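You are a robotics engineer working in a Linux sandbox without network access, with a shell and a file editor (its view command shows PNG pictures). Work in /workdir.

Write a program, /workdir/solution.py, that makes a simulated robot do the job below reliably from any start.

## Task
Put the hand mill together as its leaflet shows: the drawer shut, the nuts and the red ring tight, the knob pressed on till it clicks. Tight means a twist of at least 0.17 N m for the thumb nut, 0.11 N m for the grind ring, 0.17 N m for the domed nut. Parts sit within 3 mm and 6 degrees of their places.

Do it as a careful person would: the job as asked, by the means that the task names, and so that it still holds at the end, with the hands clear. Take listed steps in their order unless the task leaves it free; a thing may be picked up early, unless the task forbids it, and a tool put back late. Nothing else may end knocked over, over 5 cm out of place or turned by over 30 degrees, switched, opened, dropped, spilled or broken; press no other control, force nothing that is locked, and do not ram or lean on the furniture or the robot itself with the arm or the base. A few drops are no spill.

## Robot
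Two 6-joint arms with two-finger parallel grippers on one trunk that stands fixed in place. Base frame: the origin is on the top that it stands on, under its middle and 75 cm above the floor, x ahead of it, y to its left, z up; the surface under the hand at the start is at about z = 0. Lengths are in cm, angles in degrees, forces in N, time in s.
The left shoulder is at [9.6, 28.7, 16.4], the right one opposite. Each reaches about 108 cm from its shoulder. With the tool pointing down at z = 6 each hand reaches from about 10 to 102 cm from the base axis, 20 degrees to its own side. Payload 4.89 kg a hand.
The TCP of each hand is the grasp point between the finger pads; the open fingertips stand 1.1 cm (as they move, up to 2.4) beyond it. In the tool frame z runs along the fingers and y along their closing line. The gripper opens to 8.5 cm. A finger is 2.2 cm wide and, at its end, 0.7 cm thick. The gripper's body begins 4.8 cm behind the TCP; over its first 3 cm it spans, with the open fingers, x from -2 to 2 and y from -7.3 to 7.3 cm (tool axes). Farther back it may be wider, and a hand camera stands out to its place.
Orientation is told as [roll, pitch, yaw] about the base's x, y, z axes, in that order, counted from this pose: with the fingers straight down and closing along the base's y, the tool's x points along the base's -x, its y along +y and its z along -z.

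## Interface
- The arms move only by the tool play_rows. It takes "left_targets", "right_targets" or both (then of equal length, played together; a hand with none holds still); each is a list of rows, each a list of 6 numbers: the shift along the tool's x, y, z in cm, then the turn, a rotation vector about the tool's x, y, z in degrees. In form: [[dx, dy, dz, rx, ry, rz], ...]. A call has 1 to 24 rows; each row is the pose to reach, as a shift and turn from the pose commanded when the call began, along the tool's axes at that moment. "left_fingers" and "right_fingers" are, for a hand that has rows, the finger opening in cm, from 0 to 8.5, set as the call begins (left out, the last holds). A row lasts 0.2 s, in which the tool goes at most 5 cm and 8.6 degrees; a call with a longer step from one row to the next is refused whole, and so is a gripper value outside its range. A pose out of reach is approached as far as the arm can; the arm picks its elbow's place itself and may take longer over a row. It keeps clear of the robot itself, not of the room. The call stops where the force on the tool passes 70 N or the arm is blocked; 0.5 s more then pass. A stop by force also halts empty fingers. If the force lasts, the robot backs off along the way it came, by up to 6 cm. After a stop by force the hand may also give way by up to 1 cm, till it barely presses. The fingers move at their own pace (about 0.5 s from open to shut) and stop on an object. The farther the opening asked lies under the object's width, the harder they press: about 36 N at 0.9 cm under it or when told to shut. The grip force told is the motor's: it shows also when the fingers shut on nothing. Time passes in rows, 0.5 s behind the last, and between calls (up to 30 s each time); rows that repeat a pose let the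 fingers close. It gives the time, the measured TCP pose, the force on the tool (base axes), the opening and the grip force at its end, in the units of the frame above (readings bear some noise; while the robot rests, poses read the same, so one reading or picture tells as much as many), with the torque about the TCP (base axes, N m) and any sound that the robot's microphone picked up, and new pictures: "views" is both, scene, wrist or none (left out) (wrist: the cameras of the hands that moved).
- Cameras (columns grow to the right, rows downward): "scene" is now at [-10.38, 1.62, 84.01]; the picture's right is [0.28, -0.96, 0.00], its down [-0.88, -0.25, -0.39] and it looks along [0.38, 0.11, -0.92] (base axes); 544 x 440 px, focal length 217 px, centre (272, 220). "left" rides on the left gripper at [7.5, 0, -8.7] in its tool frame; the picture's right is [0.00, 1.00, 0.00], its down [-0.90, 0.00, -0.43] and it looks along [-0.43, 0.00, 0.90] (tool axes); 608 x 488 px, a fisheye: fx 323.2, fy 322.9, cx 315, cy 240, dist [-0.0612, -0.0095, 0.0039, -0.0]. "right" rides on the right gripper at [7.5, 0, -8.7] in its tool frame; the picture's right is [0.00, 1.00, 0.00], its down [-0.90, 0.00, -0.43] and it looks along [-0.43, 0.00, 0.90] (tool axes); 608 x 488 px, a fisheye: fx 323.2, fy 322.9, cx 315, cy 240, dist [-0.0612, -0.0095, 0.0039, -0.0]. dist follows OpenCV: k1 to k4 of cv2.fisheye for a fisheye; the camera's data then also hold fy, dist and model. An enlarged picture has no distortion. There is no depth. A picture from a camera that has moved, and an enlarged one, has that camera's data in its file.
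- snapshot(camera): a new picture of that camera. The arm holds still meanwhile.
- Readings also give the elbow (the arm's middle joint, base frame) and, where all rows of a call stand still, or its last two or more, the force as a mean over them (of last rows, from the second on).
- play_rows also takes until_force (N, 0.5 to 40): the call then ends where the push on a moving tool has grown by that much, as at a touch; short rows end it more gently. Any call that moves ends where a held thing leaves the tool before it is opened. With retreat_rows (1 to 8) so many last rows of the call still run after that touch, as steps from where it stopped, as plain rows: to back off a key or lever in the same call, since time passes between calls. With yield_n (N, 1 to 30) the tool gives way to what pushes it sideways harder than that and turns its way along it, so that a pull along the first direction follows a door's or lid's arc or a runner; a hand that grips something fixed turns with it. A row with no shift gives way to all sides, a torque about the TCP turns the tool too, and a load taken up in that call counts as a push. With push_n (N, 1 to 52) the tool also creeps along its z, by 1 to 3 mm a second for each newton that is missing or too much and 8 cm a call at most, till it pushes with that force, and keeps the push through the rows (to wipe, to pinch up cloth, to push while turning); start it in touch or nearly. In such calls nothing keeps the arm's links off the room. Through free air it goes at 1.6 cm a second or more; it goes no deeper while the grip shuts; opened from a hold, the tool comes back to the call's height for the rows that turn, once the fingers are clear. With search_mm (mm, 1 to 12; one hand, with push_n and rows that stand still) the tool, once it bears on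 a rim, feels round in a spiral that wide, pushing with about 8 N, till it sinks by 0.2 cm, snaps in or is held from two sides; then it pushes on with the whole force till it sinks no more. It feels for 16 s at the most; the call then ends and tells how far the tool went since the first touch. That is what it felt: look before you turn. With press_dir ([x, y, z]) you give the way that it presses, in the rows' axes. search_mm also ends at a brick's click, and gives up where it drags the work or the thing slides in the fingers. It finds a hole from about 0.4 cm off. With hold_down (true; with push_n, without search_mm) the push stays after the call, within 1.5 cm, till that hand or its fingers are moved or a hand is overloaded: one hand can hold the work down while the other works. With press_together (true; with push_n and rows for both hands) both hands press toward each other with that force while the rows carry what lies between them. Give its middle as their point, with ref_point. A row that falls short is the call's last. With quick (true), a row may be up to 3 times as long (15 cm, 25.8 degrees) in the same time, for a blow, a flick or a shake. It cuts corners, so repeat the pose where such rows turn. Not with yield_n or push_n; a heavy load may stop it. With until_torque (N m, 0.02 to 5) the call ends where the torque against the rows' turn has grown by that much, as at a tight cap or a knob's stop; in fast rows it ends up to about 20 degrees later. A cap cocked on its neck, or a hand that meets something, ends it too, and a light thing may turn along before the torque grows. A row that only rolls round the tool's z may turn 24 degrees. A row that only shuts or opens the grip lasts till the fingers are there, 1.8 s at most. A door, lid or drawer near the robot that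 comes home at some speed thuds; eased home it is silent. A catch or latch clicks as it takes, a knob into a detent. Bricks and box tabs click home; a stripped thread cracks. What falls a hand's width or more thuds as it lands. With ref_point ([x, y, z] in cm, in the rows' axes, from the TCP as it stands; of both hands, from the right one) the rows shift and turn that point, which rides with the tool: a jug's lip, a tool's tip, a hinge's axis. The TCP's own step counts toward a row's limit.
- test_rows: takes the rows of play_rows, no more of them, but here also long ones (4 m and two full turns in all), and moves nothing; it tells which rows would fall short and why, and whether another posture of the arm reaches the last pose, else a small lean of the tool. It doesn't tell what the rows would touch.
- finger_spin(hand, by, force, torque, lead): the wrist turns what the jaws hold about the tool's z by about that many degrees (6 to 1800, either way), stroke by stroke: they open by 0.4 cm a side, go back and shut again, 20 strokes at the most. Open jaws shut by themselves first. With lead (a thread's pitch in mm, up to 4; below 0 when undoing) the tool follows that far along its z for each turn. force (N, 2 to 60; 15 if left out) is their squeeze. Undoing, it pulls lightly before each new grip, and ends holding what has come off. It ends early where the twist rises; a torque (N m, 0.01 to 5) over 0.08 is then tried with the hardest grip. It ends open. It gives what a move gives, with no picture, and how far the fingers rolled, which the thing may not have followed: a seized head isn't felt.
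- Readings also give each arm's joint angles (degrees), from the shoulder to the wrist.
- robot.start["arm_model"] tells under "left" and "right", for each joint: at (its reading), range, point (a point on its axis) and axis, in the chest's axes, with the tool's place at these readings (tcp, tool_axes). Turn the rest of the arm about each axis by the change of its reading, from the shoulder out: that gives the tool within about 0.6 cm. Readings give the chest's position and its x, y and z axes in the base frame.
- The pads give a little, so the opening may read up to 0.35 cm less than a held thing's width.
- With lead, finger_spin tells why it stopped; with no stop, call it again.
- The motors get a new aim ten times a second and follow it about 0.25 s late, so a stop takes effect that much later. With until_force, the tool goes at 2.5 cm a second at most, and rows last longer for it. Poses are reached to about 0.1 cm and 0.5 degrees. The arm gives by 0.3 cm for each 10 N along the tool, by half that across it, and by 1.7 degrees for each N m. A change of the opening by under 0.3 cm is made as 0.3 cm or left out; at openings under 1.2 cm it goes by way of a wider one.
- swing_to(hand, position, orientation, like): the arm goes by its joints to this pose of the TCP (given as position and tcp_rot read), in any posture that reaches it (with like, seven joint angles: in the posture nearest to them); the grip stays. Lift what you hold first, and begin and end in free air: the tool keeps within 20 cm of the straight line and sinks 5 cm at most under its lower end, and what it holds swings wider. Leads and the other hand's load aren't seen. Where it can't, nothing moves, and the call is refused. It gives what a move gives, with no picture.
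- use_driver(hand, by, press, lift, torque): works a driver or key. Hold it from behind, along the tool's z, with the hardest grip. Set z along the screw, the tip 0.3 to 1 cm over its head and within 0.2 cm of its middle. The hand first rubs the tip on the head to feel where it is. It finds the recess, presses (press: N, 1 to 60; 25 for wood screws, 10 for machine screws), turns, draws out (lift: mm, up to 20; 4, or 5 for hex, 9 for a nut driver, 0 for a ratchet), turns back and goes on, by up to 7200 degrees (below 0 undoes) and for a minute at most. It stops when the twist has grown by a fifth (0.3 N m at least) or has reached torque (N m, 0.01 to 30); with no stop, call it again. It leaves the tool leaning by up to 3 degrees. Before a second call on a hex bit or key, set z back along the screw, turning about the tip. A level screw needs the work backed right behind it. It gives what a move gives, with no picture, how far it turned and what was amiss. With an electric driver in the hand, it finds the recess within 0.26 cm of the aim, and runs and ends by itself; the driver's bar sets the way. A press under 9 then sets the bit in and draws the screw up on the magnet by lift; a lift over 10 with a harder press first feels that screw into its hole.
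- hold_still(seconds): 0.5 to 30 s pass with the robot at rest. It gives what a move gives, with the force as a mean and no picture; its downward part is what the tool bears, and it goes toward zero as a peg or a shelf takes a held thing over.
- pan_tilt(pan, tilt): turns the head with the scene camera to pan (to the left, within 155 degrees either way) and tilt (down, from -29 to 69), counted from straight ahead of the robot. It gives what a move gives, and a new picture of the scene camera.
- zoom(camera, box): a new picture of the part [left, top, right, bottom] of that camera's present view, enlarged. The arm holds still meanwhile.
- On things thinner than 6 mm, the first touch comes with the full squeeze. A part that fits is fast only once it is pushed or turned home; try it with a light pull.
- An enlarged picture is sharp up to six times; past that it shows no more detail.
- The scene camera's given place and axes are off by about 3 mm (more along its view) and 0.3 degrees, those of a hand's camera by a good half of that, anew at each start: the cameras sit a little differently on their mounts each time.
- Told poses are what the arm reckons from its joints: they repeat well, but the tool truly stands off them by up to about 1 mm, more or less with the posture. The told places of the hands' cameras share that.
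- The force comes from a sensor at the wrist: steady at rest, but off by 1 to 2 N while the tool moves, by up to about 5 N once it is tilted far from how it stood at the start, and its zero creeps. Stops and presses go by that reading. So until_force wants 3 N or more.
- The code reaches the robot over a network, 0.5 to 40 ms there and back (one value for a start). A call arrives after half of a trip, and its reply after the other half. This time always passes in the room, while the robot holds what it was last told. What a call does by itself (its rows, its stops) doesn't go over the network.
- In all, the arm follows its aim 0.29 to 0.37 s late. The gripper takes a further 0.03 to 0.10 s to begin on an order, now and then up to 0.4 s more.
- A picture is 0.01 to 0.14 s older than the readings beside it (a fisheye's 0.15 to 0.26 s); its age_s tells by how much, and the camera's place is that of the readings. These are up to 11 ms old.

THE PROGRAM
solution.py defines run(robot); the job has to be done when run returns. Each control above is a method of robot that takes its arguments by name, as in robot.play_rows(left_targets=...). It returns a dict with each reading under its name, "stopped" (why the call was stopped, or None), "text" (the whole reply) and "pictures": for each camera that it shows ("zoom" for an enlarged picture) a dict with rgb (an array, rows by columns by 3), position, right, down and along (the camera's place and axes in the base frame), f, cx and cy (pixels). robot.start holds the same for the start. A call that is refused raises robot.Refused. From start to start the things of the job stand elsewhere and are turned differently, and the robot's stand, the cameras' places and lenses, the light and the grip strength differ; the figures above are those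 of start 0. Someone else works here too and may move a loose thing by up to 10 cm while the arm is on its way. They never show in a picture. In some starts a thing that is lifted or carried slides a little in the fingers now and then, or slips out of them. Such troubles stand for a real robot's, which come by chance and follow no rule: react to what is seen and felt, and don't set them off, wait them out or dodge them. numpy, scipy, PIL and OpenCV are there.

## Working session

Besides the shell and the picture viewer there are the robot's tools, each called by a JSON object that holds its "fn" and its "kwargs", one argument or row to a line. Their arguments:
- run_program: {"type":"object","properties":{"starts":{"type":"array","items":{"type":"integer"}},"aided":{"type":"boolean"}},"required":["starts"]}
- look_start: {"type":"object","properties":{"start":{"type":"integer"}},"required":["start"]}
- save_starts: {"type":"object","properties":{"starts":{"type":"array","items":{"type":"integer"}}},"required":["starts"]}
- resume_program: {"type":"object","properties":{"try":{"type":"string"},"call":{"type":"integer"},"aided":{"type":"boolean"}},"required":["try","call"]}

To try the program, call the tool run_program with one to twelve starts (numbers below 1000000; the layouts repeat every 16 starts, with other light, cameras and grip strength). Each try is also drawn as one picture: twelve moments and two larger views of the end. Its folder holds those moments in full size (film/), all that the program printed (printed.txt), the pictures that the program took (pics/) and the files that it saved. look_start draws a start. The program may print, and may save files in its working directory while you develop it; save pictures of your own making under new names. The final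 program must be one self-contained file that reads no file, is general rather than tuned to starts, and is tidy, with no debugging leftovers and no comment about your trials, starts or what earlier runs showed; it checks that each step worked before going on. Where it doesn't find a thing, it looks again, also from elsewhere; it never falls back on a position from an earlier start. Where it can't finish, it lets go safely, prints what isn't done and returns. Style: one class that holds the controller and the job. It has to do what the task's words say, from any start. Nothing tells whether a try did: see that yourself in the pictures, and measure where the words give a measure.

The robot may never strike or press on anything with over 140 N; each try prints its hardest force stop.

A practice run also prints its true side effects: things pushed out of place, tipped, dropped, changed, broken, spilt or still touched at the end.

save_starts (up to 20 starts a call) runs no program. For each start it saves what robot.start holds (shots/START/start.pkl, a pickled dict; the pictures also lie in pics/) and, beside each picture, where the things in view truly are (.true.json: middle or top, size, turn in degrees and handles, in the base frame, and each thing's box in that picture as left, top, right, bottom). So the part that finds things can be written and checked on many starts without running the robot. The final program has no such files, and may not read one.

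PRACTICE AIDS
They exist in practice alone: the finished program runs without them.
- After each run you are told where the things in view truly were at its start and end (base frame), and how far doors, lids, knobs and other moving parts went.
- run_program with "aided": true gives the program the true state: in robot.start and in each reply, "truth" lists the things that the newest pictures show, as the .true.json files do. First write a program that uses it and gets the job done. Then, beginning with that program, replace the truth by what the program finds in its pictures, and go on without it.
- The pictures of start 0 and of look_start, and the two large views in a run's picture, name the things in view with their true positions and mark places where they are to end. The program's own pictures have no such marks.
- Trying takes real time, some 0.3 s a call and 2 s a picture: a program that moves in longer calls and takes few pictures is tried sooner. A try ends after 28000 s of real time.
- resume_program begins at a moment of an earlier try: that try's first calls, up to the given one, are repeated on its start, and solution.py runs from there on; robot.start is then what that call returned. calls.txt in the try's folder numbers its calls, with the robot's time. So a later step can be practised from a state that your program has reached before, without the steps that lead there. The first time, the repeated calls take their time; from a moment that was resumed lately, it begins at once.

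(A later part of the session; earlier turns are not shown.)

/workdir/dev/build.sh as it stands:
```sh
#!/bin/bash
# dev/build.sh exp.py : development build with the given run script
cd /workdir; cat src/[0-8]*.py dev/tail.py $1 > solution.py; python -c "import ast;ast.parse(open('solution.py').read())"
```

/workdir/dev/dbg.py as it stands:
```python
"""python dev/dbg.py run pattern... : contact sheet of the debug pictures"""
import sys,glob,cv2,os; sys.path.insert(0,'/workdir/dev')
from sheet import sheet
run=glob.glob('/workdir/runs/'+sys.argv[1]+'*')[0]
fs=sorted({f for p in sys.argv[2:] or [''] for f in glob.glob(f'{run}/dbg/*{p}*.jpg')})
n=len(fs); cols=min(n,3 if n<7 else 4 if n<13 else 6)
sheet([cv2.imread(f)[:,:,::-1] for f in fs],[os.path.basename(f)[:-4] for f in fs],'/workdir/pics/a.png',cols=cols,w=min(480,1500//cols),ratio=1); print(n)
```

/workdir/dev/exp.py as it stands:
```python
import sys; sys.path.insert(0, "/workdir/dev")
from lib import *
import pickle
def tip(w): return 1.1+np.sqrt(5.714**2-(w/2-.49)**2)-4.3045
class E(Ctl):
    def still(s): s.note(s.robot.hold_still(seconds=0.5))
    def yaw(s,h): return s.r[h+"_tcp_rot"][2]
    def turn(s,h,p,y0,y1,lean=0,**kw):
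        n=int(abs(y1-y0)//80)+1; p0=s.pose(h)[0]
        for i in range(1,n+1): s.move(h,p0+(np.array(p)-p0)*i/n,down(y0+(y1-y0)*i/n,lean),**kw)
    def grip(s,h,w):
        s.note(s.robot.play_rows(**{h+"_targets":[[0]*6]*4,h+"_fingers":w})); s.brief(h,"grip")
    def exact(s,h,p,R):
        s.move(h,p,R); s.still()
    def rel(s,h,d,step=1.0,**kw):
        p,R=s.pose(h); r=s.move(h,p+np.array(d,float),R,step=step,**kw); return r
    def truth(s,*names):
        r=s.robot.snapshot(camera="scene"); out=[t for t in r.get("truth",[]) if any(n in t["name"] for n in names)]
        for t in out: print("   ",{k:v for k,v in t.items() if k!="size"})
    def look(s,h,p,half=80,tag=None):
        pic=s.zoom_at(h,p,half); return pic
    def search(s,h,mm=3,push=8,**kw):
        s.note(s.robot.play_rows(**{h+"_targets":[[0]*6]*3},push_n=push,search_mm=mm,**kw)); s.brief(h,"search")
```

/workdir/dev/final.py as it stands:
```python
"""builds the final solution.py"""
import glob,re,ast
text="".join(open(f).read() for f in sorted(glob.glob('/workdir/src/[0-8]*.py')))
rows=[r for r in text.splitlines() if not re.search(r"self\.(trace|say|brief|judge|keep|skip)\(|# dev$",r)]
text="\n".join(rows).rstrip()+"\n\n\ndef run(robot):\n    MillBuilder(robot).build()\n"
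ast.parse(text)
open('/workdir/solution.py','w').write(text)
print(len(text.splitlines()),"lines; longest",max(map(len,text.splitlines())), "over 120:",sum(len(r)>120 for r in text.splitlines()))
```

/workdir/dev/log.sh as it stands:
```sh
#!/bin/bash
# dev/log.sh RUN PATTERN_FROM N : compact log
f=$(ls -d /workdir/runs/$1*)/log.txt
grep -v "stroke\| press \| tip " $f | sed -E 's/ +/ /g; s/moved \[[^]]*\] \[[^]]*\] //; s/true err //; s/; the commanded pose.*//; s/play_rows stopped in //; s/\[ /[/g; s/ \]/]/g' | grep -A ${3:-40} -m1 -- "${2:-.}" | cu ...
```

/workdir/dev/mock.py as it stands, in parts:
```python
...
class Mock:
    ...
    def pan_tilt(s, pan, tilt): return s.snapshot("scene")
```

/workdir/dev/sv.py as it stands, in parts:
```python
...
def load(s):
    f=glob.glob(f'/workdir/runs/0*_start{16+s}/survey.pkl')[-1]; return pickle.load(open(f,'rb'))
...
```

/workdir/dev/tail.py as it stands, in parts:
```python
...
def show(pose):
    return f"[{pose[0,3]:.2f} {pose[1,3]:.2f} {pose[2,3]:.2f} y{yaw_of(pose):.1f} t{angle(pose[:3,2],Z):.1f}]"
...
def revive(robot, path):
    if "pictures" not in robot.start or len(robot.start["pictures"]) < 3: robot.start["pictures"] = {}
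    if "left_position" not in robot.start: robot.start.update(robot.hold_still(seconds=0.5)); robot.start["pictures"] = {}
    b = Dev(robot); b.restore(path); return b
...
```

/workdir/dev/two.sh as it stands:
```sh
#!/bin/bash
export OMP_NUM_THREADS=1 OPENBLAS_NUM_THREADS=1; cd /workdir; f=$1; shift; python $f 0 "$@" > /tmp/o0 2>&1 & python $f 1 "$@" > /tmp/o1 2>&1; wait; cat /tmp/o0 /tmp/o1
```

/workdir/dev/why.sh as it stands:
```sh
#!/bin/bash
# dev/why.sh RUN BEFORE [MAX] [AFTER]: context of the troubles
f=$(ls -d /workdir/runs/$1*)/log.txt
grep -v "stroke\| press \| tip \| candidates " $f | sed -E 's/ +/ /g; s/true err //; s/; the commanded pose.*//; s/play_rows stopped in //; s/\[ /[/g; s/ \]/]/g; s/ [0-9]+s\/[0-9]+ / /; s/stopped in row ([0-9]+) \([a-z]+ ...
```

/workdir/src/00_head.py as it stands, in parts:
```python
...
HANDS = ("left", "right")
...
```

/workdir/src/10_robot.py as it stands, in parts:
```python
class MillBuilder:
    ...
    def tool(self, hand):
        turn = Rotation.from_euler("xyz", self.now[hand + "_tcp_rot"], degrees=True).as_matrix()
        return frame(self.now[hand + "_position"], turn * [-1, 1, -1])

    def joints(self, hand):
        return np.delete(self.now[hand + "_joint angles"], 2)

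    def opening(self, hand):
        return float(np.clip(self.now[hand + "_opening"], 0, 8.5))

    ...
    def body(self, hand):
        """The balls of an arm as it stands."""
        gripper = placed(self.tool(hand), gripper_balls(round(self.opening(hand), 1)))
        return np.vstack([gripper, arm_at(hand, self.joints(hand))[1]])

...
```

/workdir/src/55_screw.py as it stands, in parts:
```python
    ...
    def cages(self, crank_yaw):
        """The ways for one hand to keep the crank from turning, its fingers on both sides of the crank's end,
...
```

```bash
cd /workdir && for r in 68 74; do grep -h " square \|lowered crank\|felt \[.*\] \[" runs/040_start$r/log.txt | sed -E 's/ +/ /g; s/ [0-9]+s\/[0-9]+ / /' | awk '{print $1,$2,$3,$4,$5,$8,$(NF-1)}' | tr '\n' ';' | cut -c1-2600; echo; echo; done; python - <<'EOF'
import pickle,glob
for r in (68,74):
  for f in sorted(glob.glob(f'runs/040_start{r}/dbg/*mill_case.pkl'))[-14:]:
    import sys; sys.path.insert(0,'dev')
    d=pickle.load(open(f,'rb'))
    print(f[-22:],[(t['yaw'],t['foot_top_z'],t['tilt']) for t in d['truth'] if t['name']=='mill spindle'],[(t['yaw']) for t in d['truth'] if t['name']=='mill case'])
EOF
```

```text
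#513 square [44.37, 16.42, 18.99] -30.1] 1.0;#516 square [44.37, 16.43, 18.99] -30.1] 1.0;#519 square [44.38, 16.44, 19.0] -30.0] 1.0;#527 square [44.29, 16.45, 18.97] 60.3] 1.0;#530 square [44.29, 16.48, 18.98] 60.7] 1.0;#533 square [44.27, 16.49, 18.98] 60.3] 1.0;trying again: the spindle's square set be;#544 square [44.3, 16.48, 18.99] 60.8] 1.0;#547 square [44.32, 16.46, 19.0] 60.8] 1.0;#550 square [44.29, 16.45, 19.01] 60.5] 1.0;#558 square [44.46, 16.62, 18.96] -29.9] 1.0;#561 square [44.43, 16.6, 18.96] -29.7] 1.0;#564 square [44.43, 16.6, 18.97] -29.6] 1.0;trying again: the spindle's square set be;#575 square [44.4, 16.57, 18.97] -30.0] 1.0;#578 square [44.39, 16.58, 18.97] -29.9] 1.0;#581 square [44.4, 16.6, 18.98] -29.8] 1.0;#589 square [44.32, 16.62, 19.38] 60.6] 0.52;#605 lowered crank 0.70 [43.5, [0.0, 1.2;#607 lowered crank 0.70 [43.49, [0.0, 1.2;#609 lowered crank 0.70 [43.49, [0.0, 1.2;#610 felt [43.47, 15.34, 19.66] 64.0] 0.21,;#612 lowered crank 0.80 [43.44, [-0.5, 1.2;#614 lowered crank 0.84 [43.43, [-0.1, 1.2;#616 lowered crank 0.81 [43.44, [0.0, 1.2;#624 lowered crank 0.81 [43.46, [0.1, 1.2;#626 lowered crank 0.81 [43.43, [0.1, 1.2;#628 lowered crank 0.81 [43.48, [-0.3, 1.2;#629 felt [43.37, 15.19, 19.56] 60.5] -0.04,;#631 lowered crank 0.70 [43.38, [-0.3, 1.2;#633 lowered crank 0.71 [43.38, [-0.1, 1.2;#635 lowered crank 0.74 [43.4, [-0.1, 1.2;#643 lowered crank 0.71 [43.37, [-0.1, 1.2;#645 lowered crank 0.70 [43.41, [-0.1, 1.2;#647 lowered crank 0.70 [43.42, [0.2, 1.2;#648 felt [43.3, 15.31, 19.52] 60.2] 0.09,;#650 lowered crank 0.59 [43.35, [-0.4, 1.2;#652 lowered crank 0.57 [43.38, [-0.4, 1.2;#654 lowered crank 0.60 [43.31, [-0.1, 1.2;#662 lowered crank 0.21 [47.43, [0.2, 1.2;#664 lowered crank 0.15 [47.43, [-0.3, 1.2;#672 square [44.37, 16.65, 19.21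] 60.4] 0.56;#696 lowered crank 0.05 [43.24, [0.2, 1.2;


#489 square [37.7, 11.1, 18.93] -33.1] 0.97;#492 square [37.71, 11.07, 18.95] -32.7] 0.97;#495 square [37.71, 11.08, 18.95] -32.7] 0.97;#503 square [37.81, 10.98, 18.91] 56.5] 0.97;#506 square [37.8, 10.98, 18.92] 56.4] 0.97;#509 square [37.81, 11.0, 18.92] 56.5] 0.97;trying again: the spindle's square set be;#520 square [37.84, 11.03, 18.96] 56.5] 0.97;#523 square [37.82, 11.02, 18.97] 56.5] 0.97;#526 square [37.83, 11.04, 18.97] 56.7] 0.97;#534 square [37.7, 11.08, 18.86] -32.9] 0.97;#537 square [37.72, 11.09, 18.86] -33.0] 0.97;#540 square [37.72, 11.09, 18.86] -33.0] 0.97;trying again: the spindle's square set be;#551 square [37.74, 11.05, 18.99] -33.0] 0.97;#554 square [37.75, 11.06, 18.99] -33.3] 0.97;#557 square [37.75, 11.06, 18.98] -33.1] 0.97;#565 square [37.77, 11.02, 18.96] 56.7] 0.97;#568 square [37.78, 11.01, 18.97] 56.6] 0.97;#571 square [37.79, 11.01, 18.97] 56.4] 0.97;trying again: the spindle's square set be;#582 square [37.78, 11.01, 18.96] 56.4] 0.97;#585 square [37.78, 11.01, 18.96] 56.7] 0.97;#588 square [37.79, 11.01, 18.95] 56.6] 0.71;#604 lowered crank -0.04 [36.45, [0.1, 1.2;


/dbg/209_mill_case.pkl [(-74.0, [5.4, 18.2], 0)] [-75.0]
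/dbg/213_mill_case.pkl [(-74.0, [5.4, 18.2], 0)] [-75.0]
/dbg/217_mill_case.pkl [(-74.0, [5.4, 18.2], 0)] [-75.0]
/dbg/221_mill_case.pkl [(-74.0, [5.4, 18.2], 0)] [-75.0]
/dbg/225_mill_case.pkl [(-73.0, [5.4, 18.2], 0)] [-75.0]
/dbg/229_mill_case.pkl [(-73.0, [5.4, 18.2], 0)] [-75.0]
/dbg/237_mill_case.pkl [(-73.0, [5.4, 18.2], 0)] [-75.0]
/dbg/243_mill_case.pkl [(-72.0, [5.4, 18.2], 0)] [-75.0]
/dbg/249_mill_case.pkl [(-62.0, [5.4, 18.2], 0)] [-75.0]
/dbg/255_mill_case.pkl [(-42.0, [5.4, 18.2], 0)] [-75.0]
/dbg/267_mill_case.pkl [(-29.0, [5.4, 18.2], 0)] [-75.0]
/dbg/277_mill_case.pkl [(-30.0, [5.4, 18.2], 0)] [-75.0]
/dbg/294_mill_case.pkl [(-39.0, [5.4, 18.2], 0)] [-75.0]
/dbg/302_mill_case.pkl [(14.0, [5.4, 18.2], 0)] [-75.0]
/dbg/178_mill_case.pkl [(-72.0, [5.4, 18.2], 0)] [-169.0]
/dbg/188_mill_case.pkl [(-72.0, [5.4, 18.2], 0)] [-168.0]
/dbg/198_mill_case.pkl [(-72.0, [5.4, 18.2], 0)] [-168.0]
/dbg/204_mill_case.pkl [(-72.0, [5.4, 18.2], 0)] [-168.0]
/dbg/208_mill_case.pkl [(-71.0, [5.4, 18.2], 0)] [-168.0]
/dbg/212_mill_case.pkl [(-70.0, [5.4, 18.2], 0)] [-168.0]
/dbg/216_mill_case.pkl [(-69.0, [5.4, 18.2], 0)] [-168.0]
/dbg/220_mill_case.pkl [(-68.0, [5.4, 18.2], 0)] [-168.0]
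/dbg/224_mill_case.pkl [(-67.0, [5.4, 18.2], 0)] [-168.0]
/dbg/228_mill_case.pkl [(-66.0, [5.4, 18.2], 0)] [-168.0]
/dbg/236_mill_case.pkl [(-32.0, [5.4, 18.2], 0)] [-168.0]
/dbg/246_mill_case.pkl [(-33.0, [5.4, 18.2], 0)] [-168.0]
/dbg/263_mill_case.pkl [(-44.0, [5.4, 18.2], 0)] [-169.0]
/dbg/271_mill_case.pkl [(-79.0, [5.4, 18.2], 0)] [-169.0]
```

```bash
cd /workdir && grep -h "^#58[0-9] \|^#66[5-9] \|^#67[0-9] \|STOP 58\|NOTE 58\|STOP 6[67]\|NOTE 6[67]" runs/040_start68/log.txt | sed -E 's/ +/ /g' | cut -c1-220; sed -n '582,591p' runs/040_start68/calls.txt; echo; dev/why.sh 040_start69 5 4 0 190 | tail -22
```

```text
#581 1313s/1322 square [44.4, 16.6, 18.98] [0.0, -0.1, -29.8] F [-0.2, 0.1, -0.1] T [-0.04, -0.02, -0.02] o 1.0 44.8
#585 1323s/1326 mill case [44.28 16.64 0.03 y-74.4 t0.0] share 0.81 moved [-0.11 0.06 0.01] [ 0. -0. 0.3] | true err [ 0.12 -0.04 0.01] yaw -75 tilt 0
#585 1323s/1326 tip spindle [44.30 16.66 5.37 y45.8 t0.3] share 0.55 moved [ 0. -0. 0.] [-0.25 0.12 -0. ] | true err [ 0.07 -0.08 0.03] yaw -73 tilt 0
#589 1328s/1330 square [44.32, 16.62, 19.38] [-0.1, 0.1, 60.6] F [1.0, -0.7, 6.9] T [-0.03, 0.18, -0.01] o 0.52 42.9
#666 1474s/1501 crank yaw -45
#668 1479s/1504 mill case [44.31 16.71 0.06 y-74.4 t0.0] share 0.81 moved [ 0.02 -0.01 0.06] [0. 0. 0.02] | true err [ 0.09 -0.01 -0.02] yaw -75 tilt 0
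#668 1479s/1504 tip spindle [44.33 16.73 5.40 y45.8 t0.1] share 0.51 moved [-0. -0. 0.] [-0.09 0.61 -0. ] | true err [ 0.08 -0.04 -0. ] yaw -42 tilt 0
#672 1485s/1508 square [44.37, 16.65, 19.21] [0.1, 0.0, 60.4] F [0.4, -0.2, 2.8] T [0.03, 0.05, -0.02] o 0.56 43.1
#676 1492s/1512 candidates crank [48.84 -19.40 0.00 y-144.0 t0.0] 0.63 [39.96 -37.14 0.00 y133.7 t0.0] 0.22 [55.34 -24.32 0.00 y-96.6 t0.0] 0.21 [38.06 -26.21 -0.00 y29.1 t0.0] 0.14
582 1314.3 s play_rows
583 1318.2 s play_rows
584 1322.9 s play_rows
585 1322.9 s zoom
586 1324.1 s play_rows
587 1325.5 s play_rows
588 1327.2 s play_rows
589 1328.0 s play_rows
590 1329.8 s play_rows
591 1331.2 s play_rows

#137 lowered case 0.06 [28.89, 12.9, 11.52] [-1.0, 0.2, 143.0] F [-0.3, 0.1, -5.2] T [-0.26, 0.11, -0.01] o 1.2 28.7
#141 mill case [32.24 17.10 0.01 y52.5 t0.0] share 0.65 moved [0.09 -0.04 -0.05] [-0.09 0.26 -0.7] | [-0.04 -0.1 0.03] yaw 52 tilt 0
#141 STEP 3 put the drawer in
#141 shift drawer left 15 [2.36 21.05 3.63 y104.3 t165.0] [14.21 -12.37 3.82 y90.0 t165.0]
#145 last look drawer [7.06 20.24 -0.18 y-165.7 t0.0] share 0.73 moved [0.02 0.02 0.] [0.01 -0.01 -0.] | [0.07 0.09 0.19] yaw -166 tilt 0
trying again: the drawer was missed
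--
#573 mill case [32.13 16.93 -0.04 y43.2 t0.0] share 0.89 moved [0.15 -0. 0.03] [-0. 0. 0.09] | [-0.03 0.07 0.08] yaw 43 tilt 0
#574 in hand dome [33.67 19.53 19.98 y58.1 t0.4] share 0.64 moved [-0.01 -0. 0.01] [-0. 0. -0.] | [0.03 -0.04 -0.03] yaw -45 tilt 1
#578 lowered dome 0.43 [32.2, 16.97, 20.7] [-0.3, 0.0, 58.1] F [-0.6, 0.1, 0.4] T [-0.02, -0.01, -0.02] o 2.31 29.1
#580 lowered dome 0.05 [32.15, 16.93, 20.32] [-0.2, 0.0, 58.1] F [-1.1, -0.3, 0.8] T [0.03, -0.09, -0.01] o 2.31 29.0
 NOTE 584 left hand out of reach, approached as far as the arm can: row 9 (row 9: the arm would meet the other arm; short by 1.3 cm and 2.0 degrees)
trying again: the left hand did not arrive: None
#589 mill case [32.08 17.04 -0.03 y43.1 t0.0] share 0.91 moved [-0.05 0.12 0.] [0. -0. -0.09] | [0.02 -0.04 0.07] yaw 43 tilt 0
 NOTE 591 left hand out of reach, approached as far as the arm can: row 9 (row 9: the arm would meet the other arm; short by 1.3 cm and 2.0 degrees)
trying again: the left hand did not arrive: None
#596 mill case [32.08 17.04 -0.04 y43.1 t0.0] share 0.88 moved [-0. -0. -0.01] [0. -0. -0.] | [0.02 -0.04 0.08] yaw 43 tilt 0
 NOTE 598 left hand out of reach, approached as far as the arm can: row 9 (row 9: the arm would meet the other arm; short by 1.4 cm and 3.0 degrees)
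trying again: the left hand did not arrive: None
```

```bash
cd /workdir && grep -h "NOTE.*meet\|NOTE.*short" runs/0[34]*/log.txt | sed -E 's/ +/ /g' | cut -c1-200 | sort | uniq -c | sort -rn | head; cat > dev/x.py <<'EOF'
def run(robot):
    b=revive(robot,'040_start69/state_16.pkl')
    for h in HANDS: print(h,b.joints(h),show(b.tool(h)),b.opening(h))
    L,R=b.body('left'),b.body('right')
    D=np.linalg.norm(L[:,None,:3]-R[None,:,:3],axis=-1)-L[:,None,3]-R[None,:,3]
    i,j=np.unravel_index(D.argmin(),D.shape); print(D.min(),i,len(L),L[i],j,len(R),R[j])
    print('crank yaw',b.crank_yaw)
    for w in b.cages(b.crank_yaw): print(w.hand,show(w.pose),w.stroke,w.cost)
    r=robot.test_rows(left_targets=[[0,0,1,0,0,0],[0,0,5,0,0,0],[0,0,-5,0,0,0]])
    print(r.keys()); print(r['text'])
    r=robot.test_rows(left_targets=[[0,0,-1,0,0,0],[0,0,-5,0,0,0]])
    print(r['text'], r['stopped'])
    robot.pan_tilt(pan=15,tilt=60)
EOF
dev/build.sh dev/x.py
```

```text
      1  NOTE 612 left hand out of reach, approached as far as the arm can: row 9 (row 9: the arm would meet the other arm; short by 1.1 cm and 2.0 degrees)
      1  NOTE 605 left hand out of reach, approached as far as the arm can: row 9 (row 9: the arm would meet the other arm; short by 1.3 cm and 2.0 degrees)
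      1  NOTE 598 left hand out of reach, approached as far as the arm can: row 9 (row 9: the arm would meet the other arm; short by 1.4 cm and 3.0 degrees)
      1  NOTE 591 left hand out of reach, approached as far as the arm can: row 9 (row 9: the arm would meet the other arm; short by 1.3 cm and 2.0 degrees)
      1  NOTE 584 left hand out of reach, approached as far as the arm can: row 9 (row 9: the arm would meet the other arm; short by 1.3 cm and 2.0 degrees)
```

{"fn": "resume_program", "kwargs": {
  "try": "040_start69",
  "call": 584
}}

```text
start 69: the program ran to its end; ended at 1392 s after 3 calls; force stops 0; side effects: none; picture: runs/042_start69/film.png
truly, at the start (base frame, cm): mill case middle [35.2, 12.7, 6.9], turned 23.0 degrees; grounds drawer middle [6.9, 21.2, 1.9], turned -166.0 degrees; mill spindle middle [40.3, -19.5, 6.8], turned -90.0 degrees; cone burr middle [32.1, 28.5, 0.9], turned -162.0 degrees; ring burr middle [48.8, 17.1, 0.9], turned 29.0 degrees; bean hopper middle [42.6, 43.1, 2.1], turned 85.0 degrees; bearing bridge middle [41.7, 32.0, 0.9], turned 162.0 degrees; mill spring middle [14.6, 6.5, 0.6], turned -156.0 degrees; spring collar middle [46.7, -2.8, 0.4], turned -52.0 degrees; mill crank middle [36.5, -29.3, 1.1], turned 175.0 degrees; thumb nut middle [21.3, 11.4, 0.7], turned 6.0 degrees; thumb nut middle [37.3, -9.1, 2.1], turned -175.0 degrees; grind ring middle [48.5, 2.5, 0.7], turned 177.0 degrees; domed nut middle [33.4, -24.6, 0.9], turned -23.0 degrees; crank knob middle [47.9, -10.3, 1.5], turned 123.0 degrees; hand mill leaflet middle [64.2, 13.0, 13.3], turned -90.0 degrees
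truly, at the end (base frame, cm): mill case middle [32.1, 17.0, 6.9], turned 43.0 degrees; cone burr middle [32.1, 16.9, 7.5], turned 80.0 degrees; ring burr middle [32.1, 17.0, 7.5], turned 8.0 degrees; bean hopper middle [32.2, 17.0, 9.7], turned 105.0 degrees; bearing bridge middle [32.1, 17.0, 12.7], turned -137.0 degrees; spring collar middle [32.1, 16.9, 15.7], turned 13.0 degrees; mill crank middle [35.9, 16.8, 16.7], turned -2.0 degrees; thumb nut middle [35.9, 20.6, 13.3], turned 31.0 degrees; thumb nut middle [28.2, 13.3, 13.3], turned -153.0 degrees; grind ring middle [32.1, 17.0, 13.4], turned -173.0 degrees; domed nut middle [32.2, 16.9, 18.5], turned -45.0 degrees; crank knob middle [47.9, -10.3, 1.5], turned 123.0 degrees; hand mill leaflet middle [64.2, 13.0, 13.3], turned -90.0 degrees; mill parts board middle [34.8, -11.5, 1.1], turned -90.0 degrees
truly, parts that move: pizza box lid flap turns from 90 (shut) to 0 (open) degrees: 0 at the start, 0 to 0 on the way, 0 at the end
left [ 9.6 27.5 77.9 51.5 82.6  3.4] [46.55 18.39 21.51 y176.2 t125.8] 2.61
right [ 54.1  20.4  82.1 102.6  90.1   3.9] [32.18 16.94 23.58 y-129.9 t179.9] 3.03
1.0534374435991714 297 330 [22.6  22.46 54.1   6.4 ] 325 330 [32.13 16.96 50.27  4.2 ]
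crank yaw -45
right [40.84 16.64 16.91 y178.1 t120.0] (np.int64(130), 160) 0.010754572171545065
left [40.61 16.65 17.21 y-1.9 t135.0] (np.int64(420), 160) 0.6516761768065441
dict_keys(['stopped', 'text', 'left hand would fall short', 'pictures'])
left hand would fall short: row 3 (row 3: the arm would meet the other arm; short by 4.9 cm and 0.0 degrees; no clear posture reaches the last pose from here; it does with the tool turned by [6.0, -11.0, -8.0] degrees about the base axes)
left hand would fall short: row 1, 2 (row 1: the arm would meet the other arm; short by 0.9 cm and 0.0 degrees; no clear posture reaches the last pose from here; it does with the tool turned by [6.0, -11.0, -8.0] degrees about the base axes) None
```

```bash
cd /workdir; dev/log.sh 040_start71 . 16 230; python dev/dbg.py 040_start71 001_ 00[2-3]_ ; ls runs/040_start71/dbg | head -30 | tr '\n' ' '
```

```text
#0 0s/0 STEP 0 find the workplace
#5 6s/8 candidates case [28.12 23.77 0.00 y-79.5 t0.0] 0.14 [56.16 6.22 0.00 y-35.3 t0.0] 0.09 [59.17 18.06 0.00 y50.7 t0.0] 0.07 [21.01 14.18 -0.00 y-71.4 t0.0] 0.05
#5 6s/8 wide case [28.12 23.77 0.00 y-79.5 t0.0] share 0.00 | [-1.22 0.63 0.04] yaw 122 tilt 0
#5 6s/11 candidates board [35.04 -11.31 -0.01 y-90.1 t0.0] 0.39 [41.63 28.96 0.00 y-25.9 t0.0] 0.15
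#5 6s/11 wide board [35.04 -11.31 -0.01 y-90.1 t0.0] share 0.00 
#5 6s/11 candidates leaflet [61.85 13.21 13.20 y0.3 t60.0] 0.37
#5 6s/11 wide leaflet [61.85 13.21 13.20 y0.3 t60.0] share 0.00 
#15 29s/27 quarters [-0.07 -0.21 0.13 0.11]
#15 29s/27 calibrated case [28.00 24.04 0.00 y-74.6 t0.0] share 0.13 | [-1.1 0.36 0.04] yaw 122 tilt 0
trying again: the left camera could not be checked on the case
#24 43s/40 candidates case [28.12 23.79 0.00 y-79.4 t0.0] 0.14 [57.10 5.93 0.00 y-46.8 t0.0] 0.09 [61.65 16.96 0.00 y11.5 t0.0] 0.07 [46.19 24.22 0.00 y179.3 t0.0] 0.07
#24 43s/40 wide case [28.12 23.79 0.00 y-79.4 t0.0] share 0.00 | [-1.22 0.61 0.04] yaw 122 tilt 0
#24 43s/43 candidates board [35.04 -11.30 -0.01 y-90.1 t0.0] 0.38 [38.59 24.44 -0.00 y12.3 t0.0] 0.06
#24 43s/43 wide board [35.04 -11.30 -0.01 y-90.1 t0.0] share 0.00 
#24 43s/43 candidates leaflet [61.87 13.19 13.20 y0.4 t60.0] 0.38
#24 43s/43 wide leaflet [61.87 13.19 13.20 y0.4 t60.0] share 0.00 
#34 66s/58 quarters [-0.08 -0.22 0.12 0.11]
3
001_5_wide_case.jpg 002_5_wide_case.jpg 003_5_wide_case.jpg 004_wide_case.pkl 005_5_wide_board.jpg 006_5_wide_board.jpg 007_5_wide_board.jpg 008_wide_board.pkl 009_5_wide_leaflet.jpg 010_5_wide_leaflet.jpg 011_5_wide_leaflet.jpg 012_wide_leaflet.pkl 013_15_calibrated_case.jpg 014_15_calibrated_case.jpg 015_15_calibrated_case.jpg 016_15_calibrated_case.jpg 017_15_calibrated_case.jpg 018_calibrated_case.pkl 019_24_wide_case.jpg 020_24_wide_case.jpg 021_24_wide_case.jpg 022_wide_case.pkl 023_24_wide_board.jpg 024_24_wide_board.jpg 025_24_wide_board.jpg 026_wide_board.pkl 027_24_wide_leaflet.jpg 028_24_wide_leaflet.jpg 029_24_wide_leaflet.jpg 030_wide_leaflet.pkl 
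```

```bash
cd /workdir && for r in 70 73 74 76; do dev/why.sh 040_start$r 4 2 2 170 | grep -v " square "; echo ====; done
```

```text
#472 tight second nut 6.022663551321207 0.21
#473 STEP 12 screw the ring tight
#473 plan ring right lean 0 cost 0.8500000000000001 [50.81 -6.63 2.61 y-153.4 t180.0] [35.27 10.04 15.75 y-138.8 t180.0]
#476 last look ring [50.57 -6.56 -0.02 y101.6 t0.0] share 0.73 moved [-0.24 0.07 0.] [-0. 0. 0.] | [0.13 -0.04 0.02] yaw 57 tilt 0
trying again: the ring was missed
#489 judge ring 2 r [50.03 -13.97 0.01 y65.0 t0.0] score 1.08 lead 0.35 colour 0.43 | [0.17 -0.03 -0.01] yaw 61 tilt 0
#489 plan ring right lean 0 cost 0.8500000000000001 [50.03 -13.97 2.64 y155.0 t180.0] [35.27 10.04 15.75 y-168.8 t180.0]
====
#146 plan drawer right lean 0 [25.82 21.89 5.27 y-166.1 t180.0] [23.33 7.17 6.34 y176.5 t180.0]
#150 last look drawer [27.42 26.69 -0.04 y-76.1 t0.1] share 0.69 moved [-0.08 -0.06 -0.05] [-0.06 0.01 -0.01] | [0.06 0.02 0.05] yaw -76 tilt 0
#155 in hand drawer [27.51 26.68 6.42 y-75.9 t0.4] share 0.68 moved [-0.09 0.01 0.07] [-0.33 -0.4 0.06] | [-0.03 0.04 0.1] yaw -76 tilt 0
#157 mill case [31.39 10.89 0.00 y-93.8 t0.0] share 0.13 moved [-0.19 -0.1 0.01] [-0.03 0.03 -0.28] | [-1.09 0.61 0.04] yaw -87 tilt 0
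trying again: the mill is not where it was
#164 lowered drawer -0.03 [25.58, 21.85, 5.32] [-0.1, 0.4, 13.9] F [-0.3, 0.7, 0.9] T [-0.03, -0.15, -0.01] o 0.4 38.0
#178 judge drawer 2 l [27.41 26.75 0.04 y-76.2 t0.0] score 1.02 lead 0.26 colour 0.32 | [-0.04 -0.04 -0.03] yaw -76 tilt 0
====
#242 lowered hopper 0.02 [37.91, 10.92, 11.47] [0.1, 29.0, -17.8] F [-1.1, -1.6, -0.5] T [0.2, -0.14, -0.11] o 7.73 27.6
#244 STEP 9 put the bridge in
#244 plan bridge left lean 0 cost 1.1 [40.38 33.19 2.60 y158.6 t180.0] [37.86 11.02 14.48 y-167.7 t180.0]
#246 last look bridge [40.35 33.19 -0.04 y158.6 t0.0] share 0.84 moved [-0.02 0. 0.02] [-0.02 -0.04 0.04] | [0.05 0.01 0.04] yaw -22 tilt 0
trying again: the bridge was missed
#260 judge bridge 2 l [37.63 40.16 -0.06 y161.5 t0.0] score 1.17 lead 0.67 colour 0.65 | [0.07 0.04 0.06] yaw -19 tilt 0
#260 plan bridge left lean 0 cost 1.1 [37.63 40.16 2.60 y161.5 t180.0] [37.86 11.02 14.48 y-167.7 t180.0]
--
#499 mill case [37.80 11.01 -0.02 y-168.5 t0.0] share 0.86 moved [0.09 -0.07 0.01] [-0. 0. -0.32] | [-0. 0.09 0.06] yaw -168 tilt 0
#514 crank yaw 45
#516 mill case [37.81 11.00 -0.02 y-168.5 t0.0] share 0.85 moved [0.01 -0.01 0.] [-0. -0. 0.] | [-0.01 0.1 0.06] yaw -168 tilt 0
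====
#131 lowered case 0.21 [18.49, 18.4, 11.71] [0.6, 0.1, 174.0] F [0.2, 0.1, -5.6] T [0.28, 0.1, 0.0] o 1.16 25.8
#133 lowered case 0.20 [18.48, 18.44, 11.7] [0.6, 0.1, 174.0] F [0.2, 0.2, -5.3] T [0.28, 0.1, 0.0] o 1.16 26.3
#135 lowered case 0.21 [18.49, 18.42, 11.71] [0.6, 0.1, 174.0] F [0.5, 0.4, -5.3] T [0.26, 0.14, -0.01] o 1.16 25.9
#139 mill case [18.34 13.16 0.00 y-93.5 t0.0] share 0.18 moved [0.28 0.01 -0.21] [0.06 0.03 2.41] | [0.66 -0.06 0.04] yaw -86 tilt 0
trying again: the mill is not where it was
#148 spot [18.95 13.11 0.00 y-85.1 t0.0] [] []
#148 STEP 3 put the drawer in
--
#253 lowered hopper -0.01 [19.34, 12.42, 11.73] [-0.6, 60.5, -57.6] F [-2.4, -0.6, -1.3] T [0.15, -0.12, -0.12] o 7.8 25.9
#255 STEP 9 put the bridge in
#255 plan bridge left lean 0 cost 1.1 [39.89 61.24 2.68 y174.1 t180.0] [18.90 13.22 14.47 y93.1 t180.0]
#257 last look bridge [39.87 61.16 0.01 y-5.9 t0.0] share 0.85 moved [-0.02 -0.08 -0.01] [0. 0.03 0.02] | [0.03 0.04 -0.01] yaw 174 tilt 0
trying again: the bridge was missed
#271 judge bridge 2 l [31.73 62.21 0.01 y-6.4 t0.0] score 1.08 lead 0.57 colour 0.55 | [0.07 -0.01 -0.01] yaw 174 tilt 0
#271 plan bridge left lean 0 cost 1.3900000000000001 [34.61 61.88 2.68 y173.6 t180.0] [19.06 10.33 14.47 y93.1 t180.0]
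====
```

View /workdir/pics/a.png

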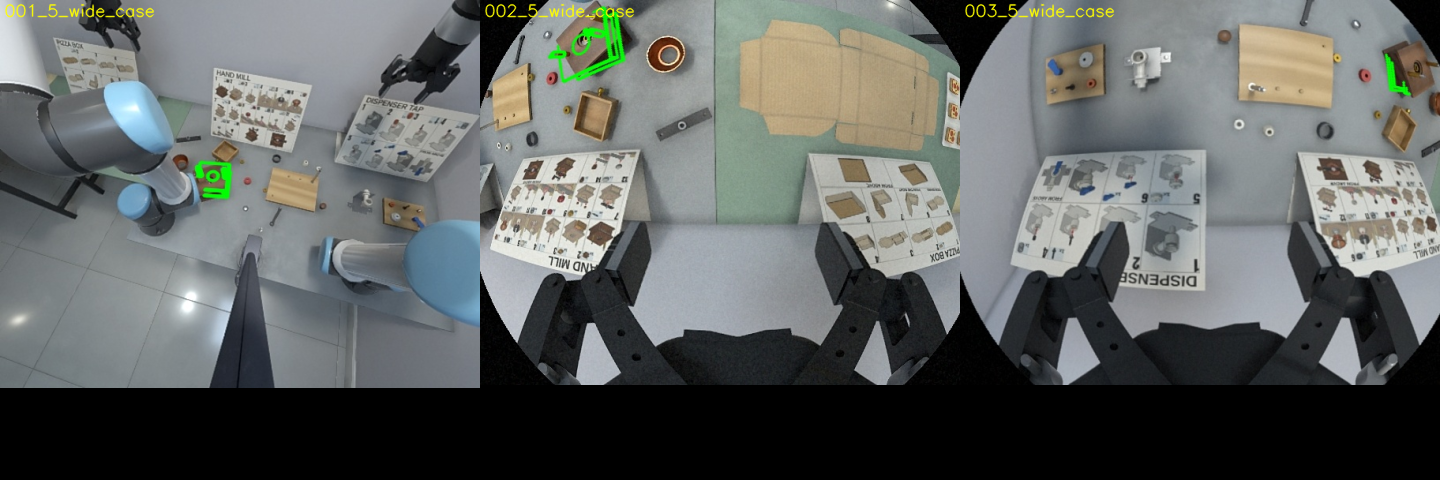

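```bash
cd /workdir && dev/log.sh 040_start73 "STEP 2" 16 190; echo; dev/why.sh 040_start77 4 20 1 150 | grep -v "drawer in\|mill case" | tail -32
```

```text
#129 396s/567 STEP 2 make room
#129 396s/815 spot [31.58 10.99 -0.01 y-93.5 t0.0] [('crank', True)] []
#129 396s/815 shift crank left 0 [20.96 10.44 3.51 y151.8 t180.0] [44.72 -9.69 3.46 y100.0 t180.0]
#132 435s/827 last look crank [20.73 17.93 0.06 y-88.3 t0.0] share 0.73 | [-0.04 0.01 -0.06] yaw -88 tilt 0
#137 442s/832 in hand crank [20.76 17.95 6.58 y-88.9 t1.0] share 0.73 | [-0.05 0.01 -0.05] yaw -89 tilt 0
#140 450s/837 lowered crank 0.09 [44.71, -9.77, 3.53] [0.1, -0.8, -79.4] F [0.2, -0.4, 0.6] T [0.05, 0.0, 0.01] o 0.61 40.5
#146 460s/855 judge crank 2 l [50.51 -4.93 0.03 y-140.4 t0.0] score 1.27 lead 0.80 colour 0.63 | [-0.09 -0.04 -0.03] yaw -140 tilt 0
#146 460s/855 STEP 3 put the drawer in
#146 460s/868 plan drawer right lean 0 [25.82 21.89 5.27 y-166.1 t180.0] [23.33 7.17 6.34 y176.5 t180.0]
#150 480s/875 last look drawer [27.42 26.69 -0.04 y-76.1 t0.1] share 0.69 | [0.06 0.02 0.05] yaw -76 tilt 0
#155 488s/879 in hand drawer [27.51 26.68 6.42 y-75.9 t0.4] share 0.68 | [-0.03 0.04 0.1] yaw -76 tilt 0
#157 493s/883 mill case [31.39 10.89 0.00 y-93.8 t0.0] share 0.13 | [-1.09 0.61 0.04] yaw -87 tilt 0
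trying again: the mill is not where it was
#164 507s/892 lowered drawer -0.03 [25.58, 21.85, 5.32] [-0.1, 0.4, 13.9] F [-0.3, 0.7, 0.9] T [-0.03, -0.15, -0.01] o 0.4 38.0
#171 518s/899 candidates case [30.44 11.38 0.01 y-87.2 t0.0] 0.39
#173 525s/903 candidates drawer [27.43 26.73 -0.00 y-76.1 t0.0] 0.39 [32.50 28.98 0.00 y116.6 t0.0] 0.07
#178 534s/909 judge drawer 2 l [27.41 26.75 0.04 y-76.2 t0.0] score 1.02 lead 0.26 colour 0.32 | [-0.04 -0.04 -0.03] yaw -76 tilt 0

#166 last look drawer [15.49 29.11 -0.07 y47.8 t0.1] share 0.78 moved [0.01 0.03 -0.04] [-0.01 0.02 0.07] | [0.04 -0.01 0.08] yaw 48 tilt 0
#171 in hand drawer [15.37 29.05 6.41 y48.0 t0.3] share 0.75 moved [0.02 -0.02 -0.02] [-0.15 -0.28 0.13] | [0.07 0.04 0.1] yaw 48 tilt 0
 STOP 172 row 17 (left hand): the held thing left the tool
 NOTE 172 heard: thud
trying again: the left hand did not arrive: stopped in row 17 (left hand): the held thing left the tool
#184 judge drawer 2 l [23.85 26.06 -0.00 y-59.0 t0.0] score 0.88 lead 0.14 colour 0.26 | [1.72 1.1 0.01] yaw 121 tilt 0
--
trying again: the drawer does not go into the case
#242 lowered drawer -0.08 [23.56, 20.78, 4.94] [-0.6, -4.4, 31.2] F [-0.5, -0.5, 0.0] T [0.05, -0.06, 0.01] o 0.4 24.3
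#251 judge drawer 2 l [23.98 25.97 0.02 y-58.8 t0.0] score 0.89 lead 0.14 colour 0.25 | [1.59 1.1 -0.01] yaw 121 tilt 0
#251 plan drawer left lean 0 [23.82 20.82 4.87 y-148.8 t180.0] [32.94 15.91 5.96 y88.5 t180.0]
#253 last look drawer [23.91 25.94 -0.02 y-58.9 t0.0] share 0.48 moved [-0.07 -0.02 -0.03] [-0.07 -0.01 -0.05] | [1.66 1.12 0.03] yaw 121 tilt 0
 STOP 257 row 9 (left hand): the held thing left the tool
trying again: the drawer did not come up
#269 judge drawer 2 l [23.93 25.06 0.02 y-58.8 t0.0] score 0.90 lead 0.11 colour 0.26 | [1.64 1.01 -0.01] yaw 121 tilt 0
--
#471 last look second nut [47.89 2.74 0.00 y45.2 t0.0] share 0.52 moved [0.02 0.11 0.] [0. -0. 0.] | [0.01 -0.04 -0.] yaw 177 tilt 0
#476 in hand second nut [47.95 2.78 6.47 y15.2 t0.1] share 0.46 moved [0.01 -0.01 0.] [-0. -0. -0.] | [-0.05 -0.08 0.03] yaw 178 tilt 0
 STOP 477 row 6 (right hand): the held thing left the tool
 NOTE 477 heard: thud
trying again: the right hand did not arrive: stopped in row 6 (right hand): the held thing left the tool
#488 judge second nut 2 r [46.68 4.68 -0.01 y130.7 t0.0] score 1.12 lead 0.53 colour 0.36 | [-0.08 0.02 0.01] yaw -176 tilt 0
#488 plan second nut left lean 0 cost 1.1 [46.68 4.68 3.17 y-154.3 t180.0] [41.88 7.36 16.39 y117.4 t180.0]
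#491 last look second nut [46.60 4.53 -0.01 y130.7 t0.0] share 0.53 moved [-0.08 -0.15 -0.] [0. -0. 0.] | [0. 0.17 0.01] yaw -176 tilt 0
#496 in hand second nut [46.63 4.54 1.50 y25.7 t0.1] share 0.43 moved [-0.07 -0.01 0.] [-0. -0. -0.] | [-0.03 0.06 0.] yaw -175 tilt 1
 STOP 497 row 10 (left hand): the held thing left the tool
trying again: the left hand did not arrive: stopped in row 10 (left hand): the held thing left the tool
#508 judge second nut 2 l [46.55 0.01 1.40 y-14.1 t180.0] score 1.44 lead 0.49 colour 0.33 | [0.05 0.09 0.] yaw -145 tilt 180
```

```bash
cd /workdir && cat dev/rec.py; ls runs/040_start{67,77}/dbg/*judge_drawer.pkl; python dev/dbg.py 040_start77 184_judge_drawer 251_judge_drawer
```

```text
"""dev/two.sh dev/rec.py [kinds] : recognition over all saved close views"""
exec(open('/workdir/dev/sv.py').read())
def cases():
    rng=np.random.default_rng(1)
    for s in CLOSE:
        d=load_close(s); T=true_things(d)
        for n,V in d['close'].items():
            n={'nut1':'first nut','nut2':'second nut'}.get(n,n)
            if n not in('spindle','case'): yield f"L{s}",n,V,shifted(turned(T[n].pose,rng.normal(0,2)*Z,T[n].centre),rng.normal(0,.4,3)*[1,1,0]),{**leaflets(d),**T},T[n].centre,T[n].tilt
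    for f in sorted(glob.glob('/workdir/runs/0*/dbg/*judge*.pkl')):
        if int(f.split('/')[3][:3])<FROM: continue
        d=pickle.load(open(f,'rb'))
        if not d.get('truth') or d['name'] not in CLARITY: continue
        k=kind_of(d['name']); g=mid(k,d['guess'])
        T=sorted([t for t in d['truth'] if KIND.get(t['name'])==k],key=lambda t:np.linalg.norm(t['centre']-g))
        ok=T and np.linalg.norm((T[0]['centre']-g)[:2])<2.2
        yield f.split('/')[3][:3]+'.'+f.split('/')[3][9:]+'.'+f.split('/')[5][:3],d['name'],d['views'],d['guess'],{n:new_thing(n,p) for n,p in d['things'].items() if kind_of(n) in SHAPES},np.array(T[0]['centre']) if ok else None,T[0]['tilt'] if ok else None
BLUR=float(os.environ.get('BLUR',.04)); TOP=int(os.environ.get('TOP',3)); REACH=eval(os.environ.get('REACH','(0.15, 0.1, 0.1, 0.07, 0.06)'))
FROM=int(os.environ.get('FROM',0)); b.say=lambda *a:None
if __name__=='__main__':
  rows={}; t0=time.time(); count=0
  for i,(tag,n,V,g,things,c,tilt) in enumerate(x for x in cases() if not sys.argv[2:] or kind_of(x[1]) in sys.argv[2:]):
    if i%2!=int(sys.argv[1]) or c is None and i%6>1: continue
    b.things=things; k=kind_of(n); f=b.recognise(n,V,g); count+=1; t=tilt_of(f.pose)
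    if c is None: rows.setdefault(k+' junk',[]).append(f"{f.score:.2f}/{f.colour:.2f}"); continue
    if k in REVERSIBLE: tilt=min(tilt,180-tilt)
    bad=abs(t-tilt)>6 or np.linalg.norm((mid(k,f.pose)-c)[:2])>.35
    if bad or f.score<.7 or f.lead<.12 or f.colour<.12: print('BAD' if bad else 'weak',tag,n,f"tilt {t:.0f}/{tilt} score {f.score:.2f} lead {f.lead:.2f} col {f.colour:.2f}",mid(k,f.pose)-c)
    rows.setdefault(k,[]).append((f.score,f.lead))
  for k,r in rows.items(): print(k,*(r if 'junk' in k else [len(r),'score',np.percentile(np.array(r)[:,0],[0,50]),'lead',np.percentile(np.array(r)[:,1],[0,50])]))
  print(f"{(time.time()-t0)/count:.1f}s each")
runs/040_start67/dbg/035_judge_drawer.pkl
runs/040_start67/dbg/086_judge_drawer.pkl
runs/040_start67/dbg/088_judge_drawer.pkl
runs/040_start67/dbg/132_judge_drawer.pkl
runs/040_start77/dbg/035_judge_drawer.pkl
runs/040_start77/dbg/106_judge_drawer.pkl
runs/040_start77/dbg/150_judge_drawer.pkl
runs/040_start77/dbg/156_judge_drawer.pkl
runs/040_start77/dbg/158_judge_drawer.pkl
4
```

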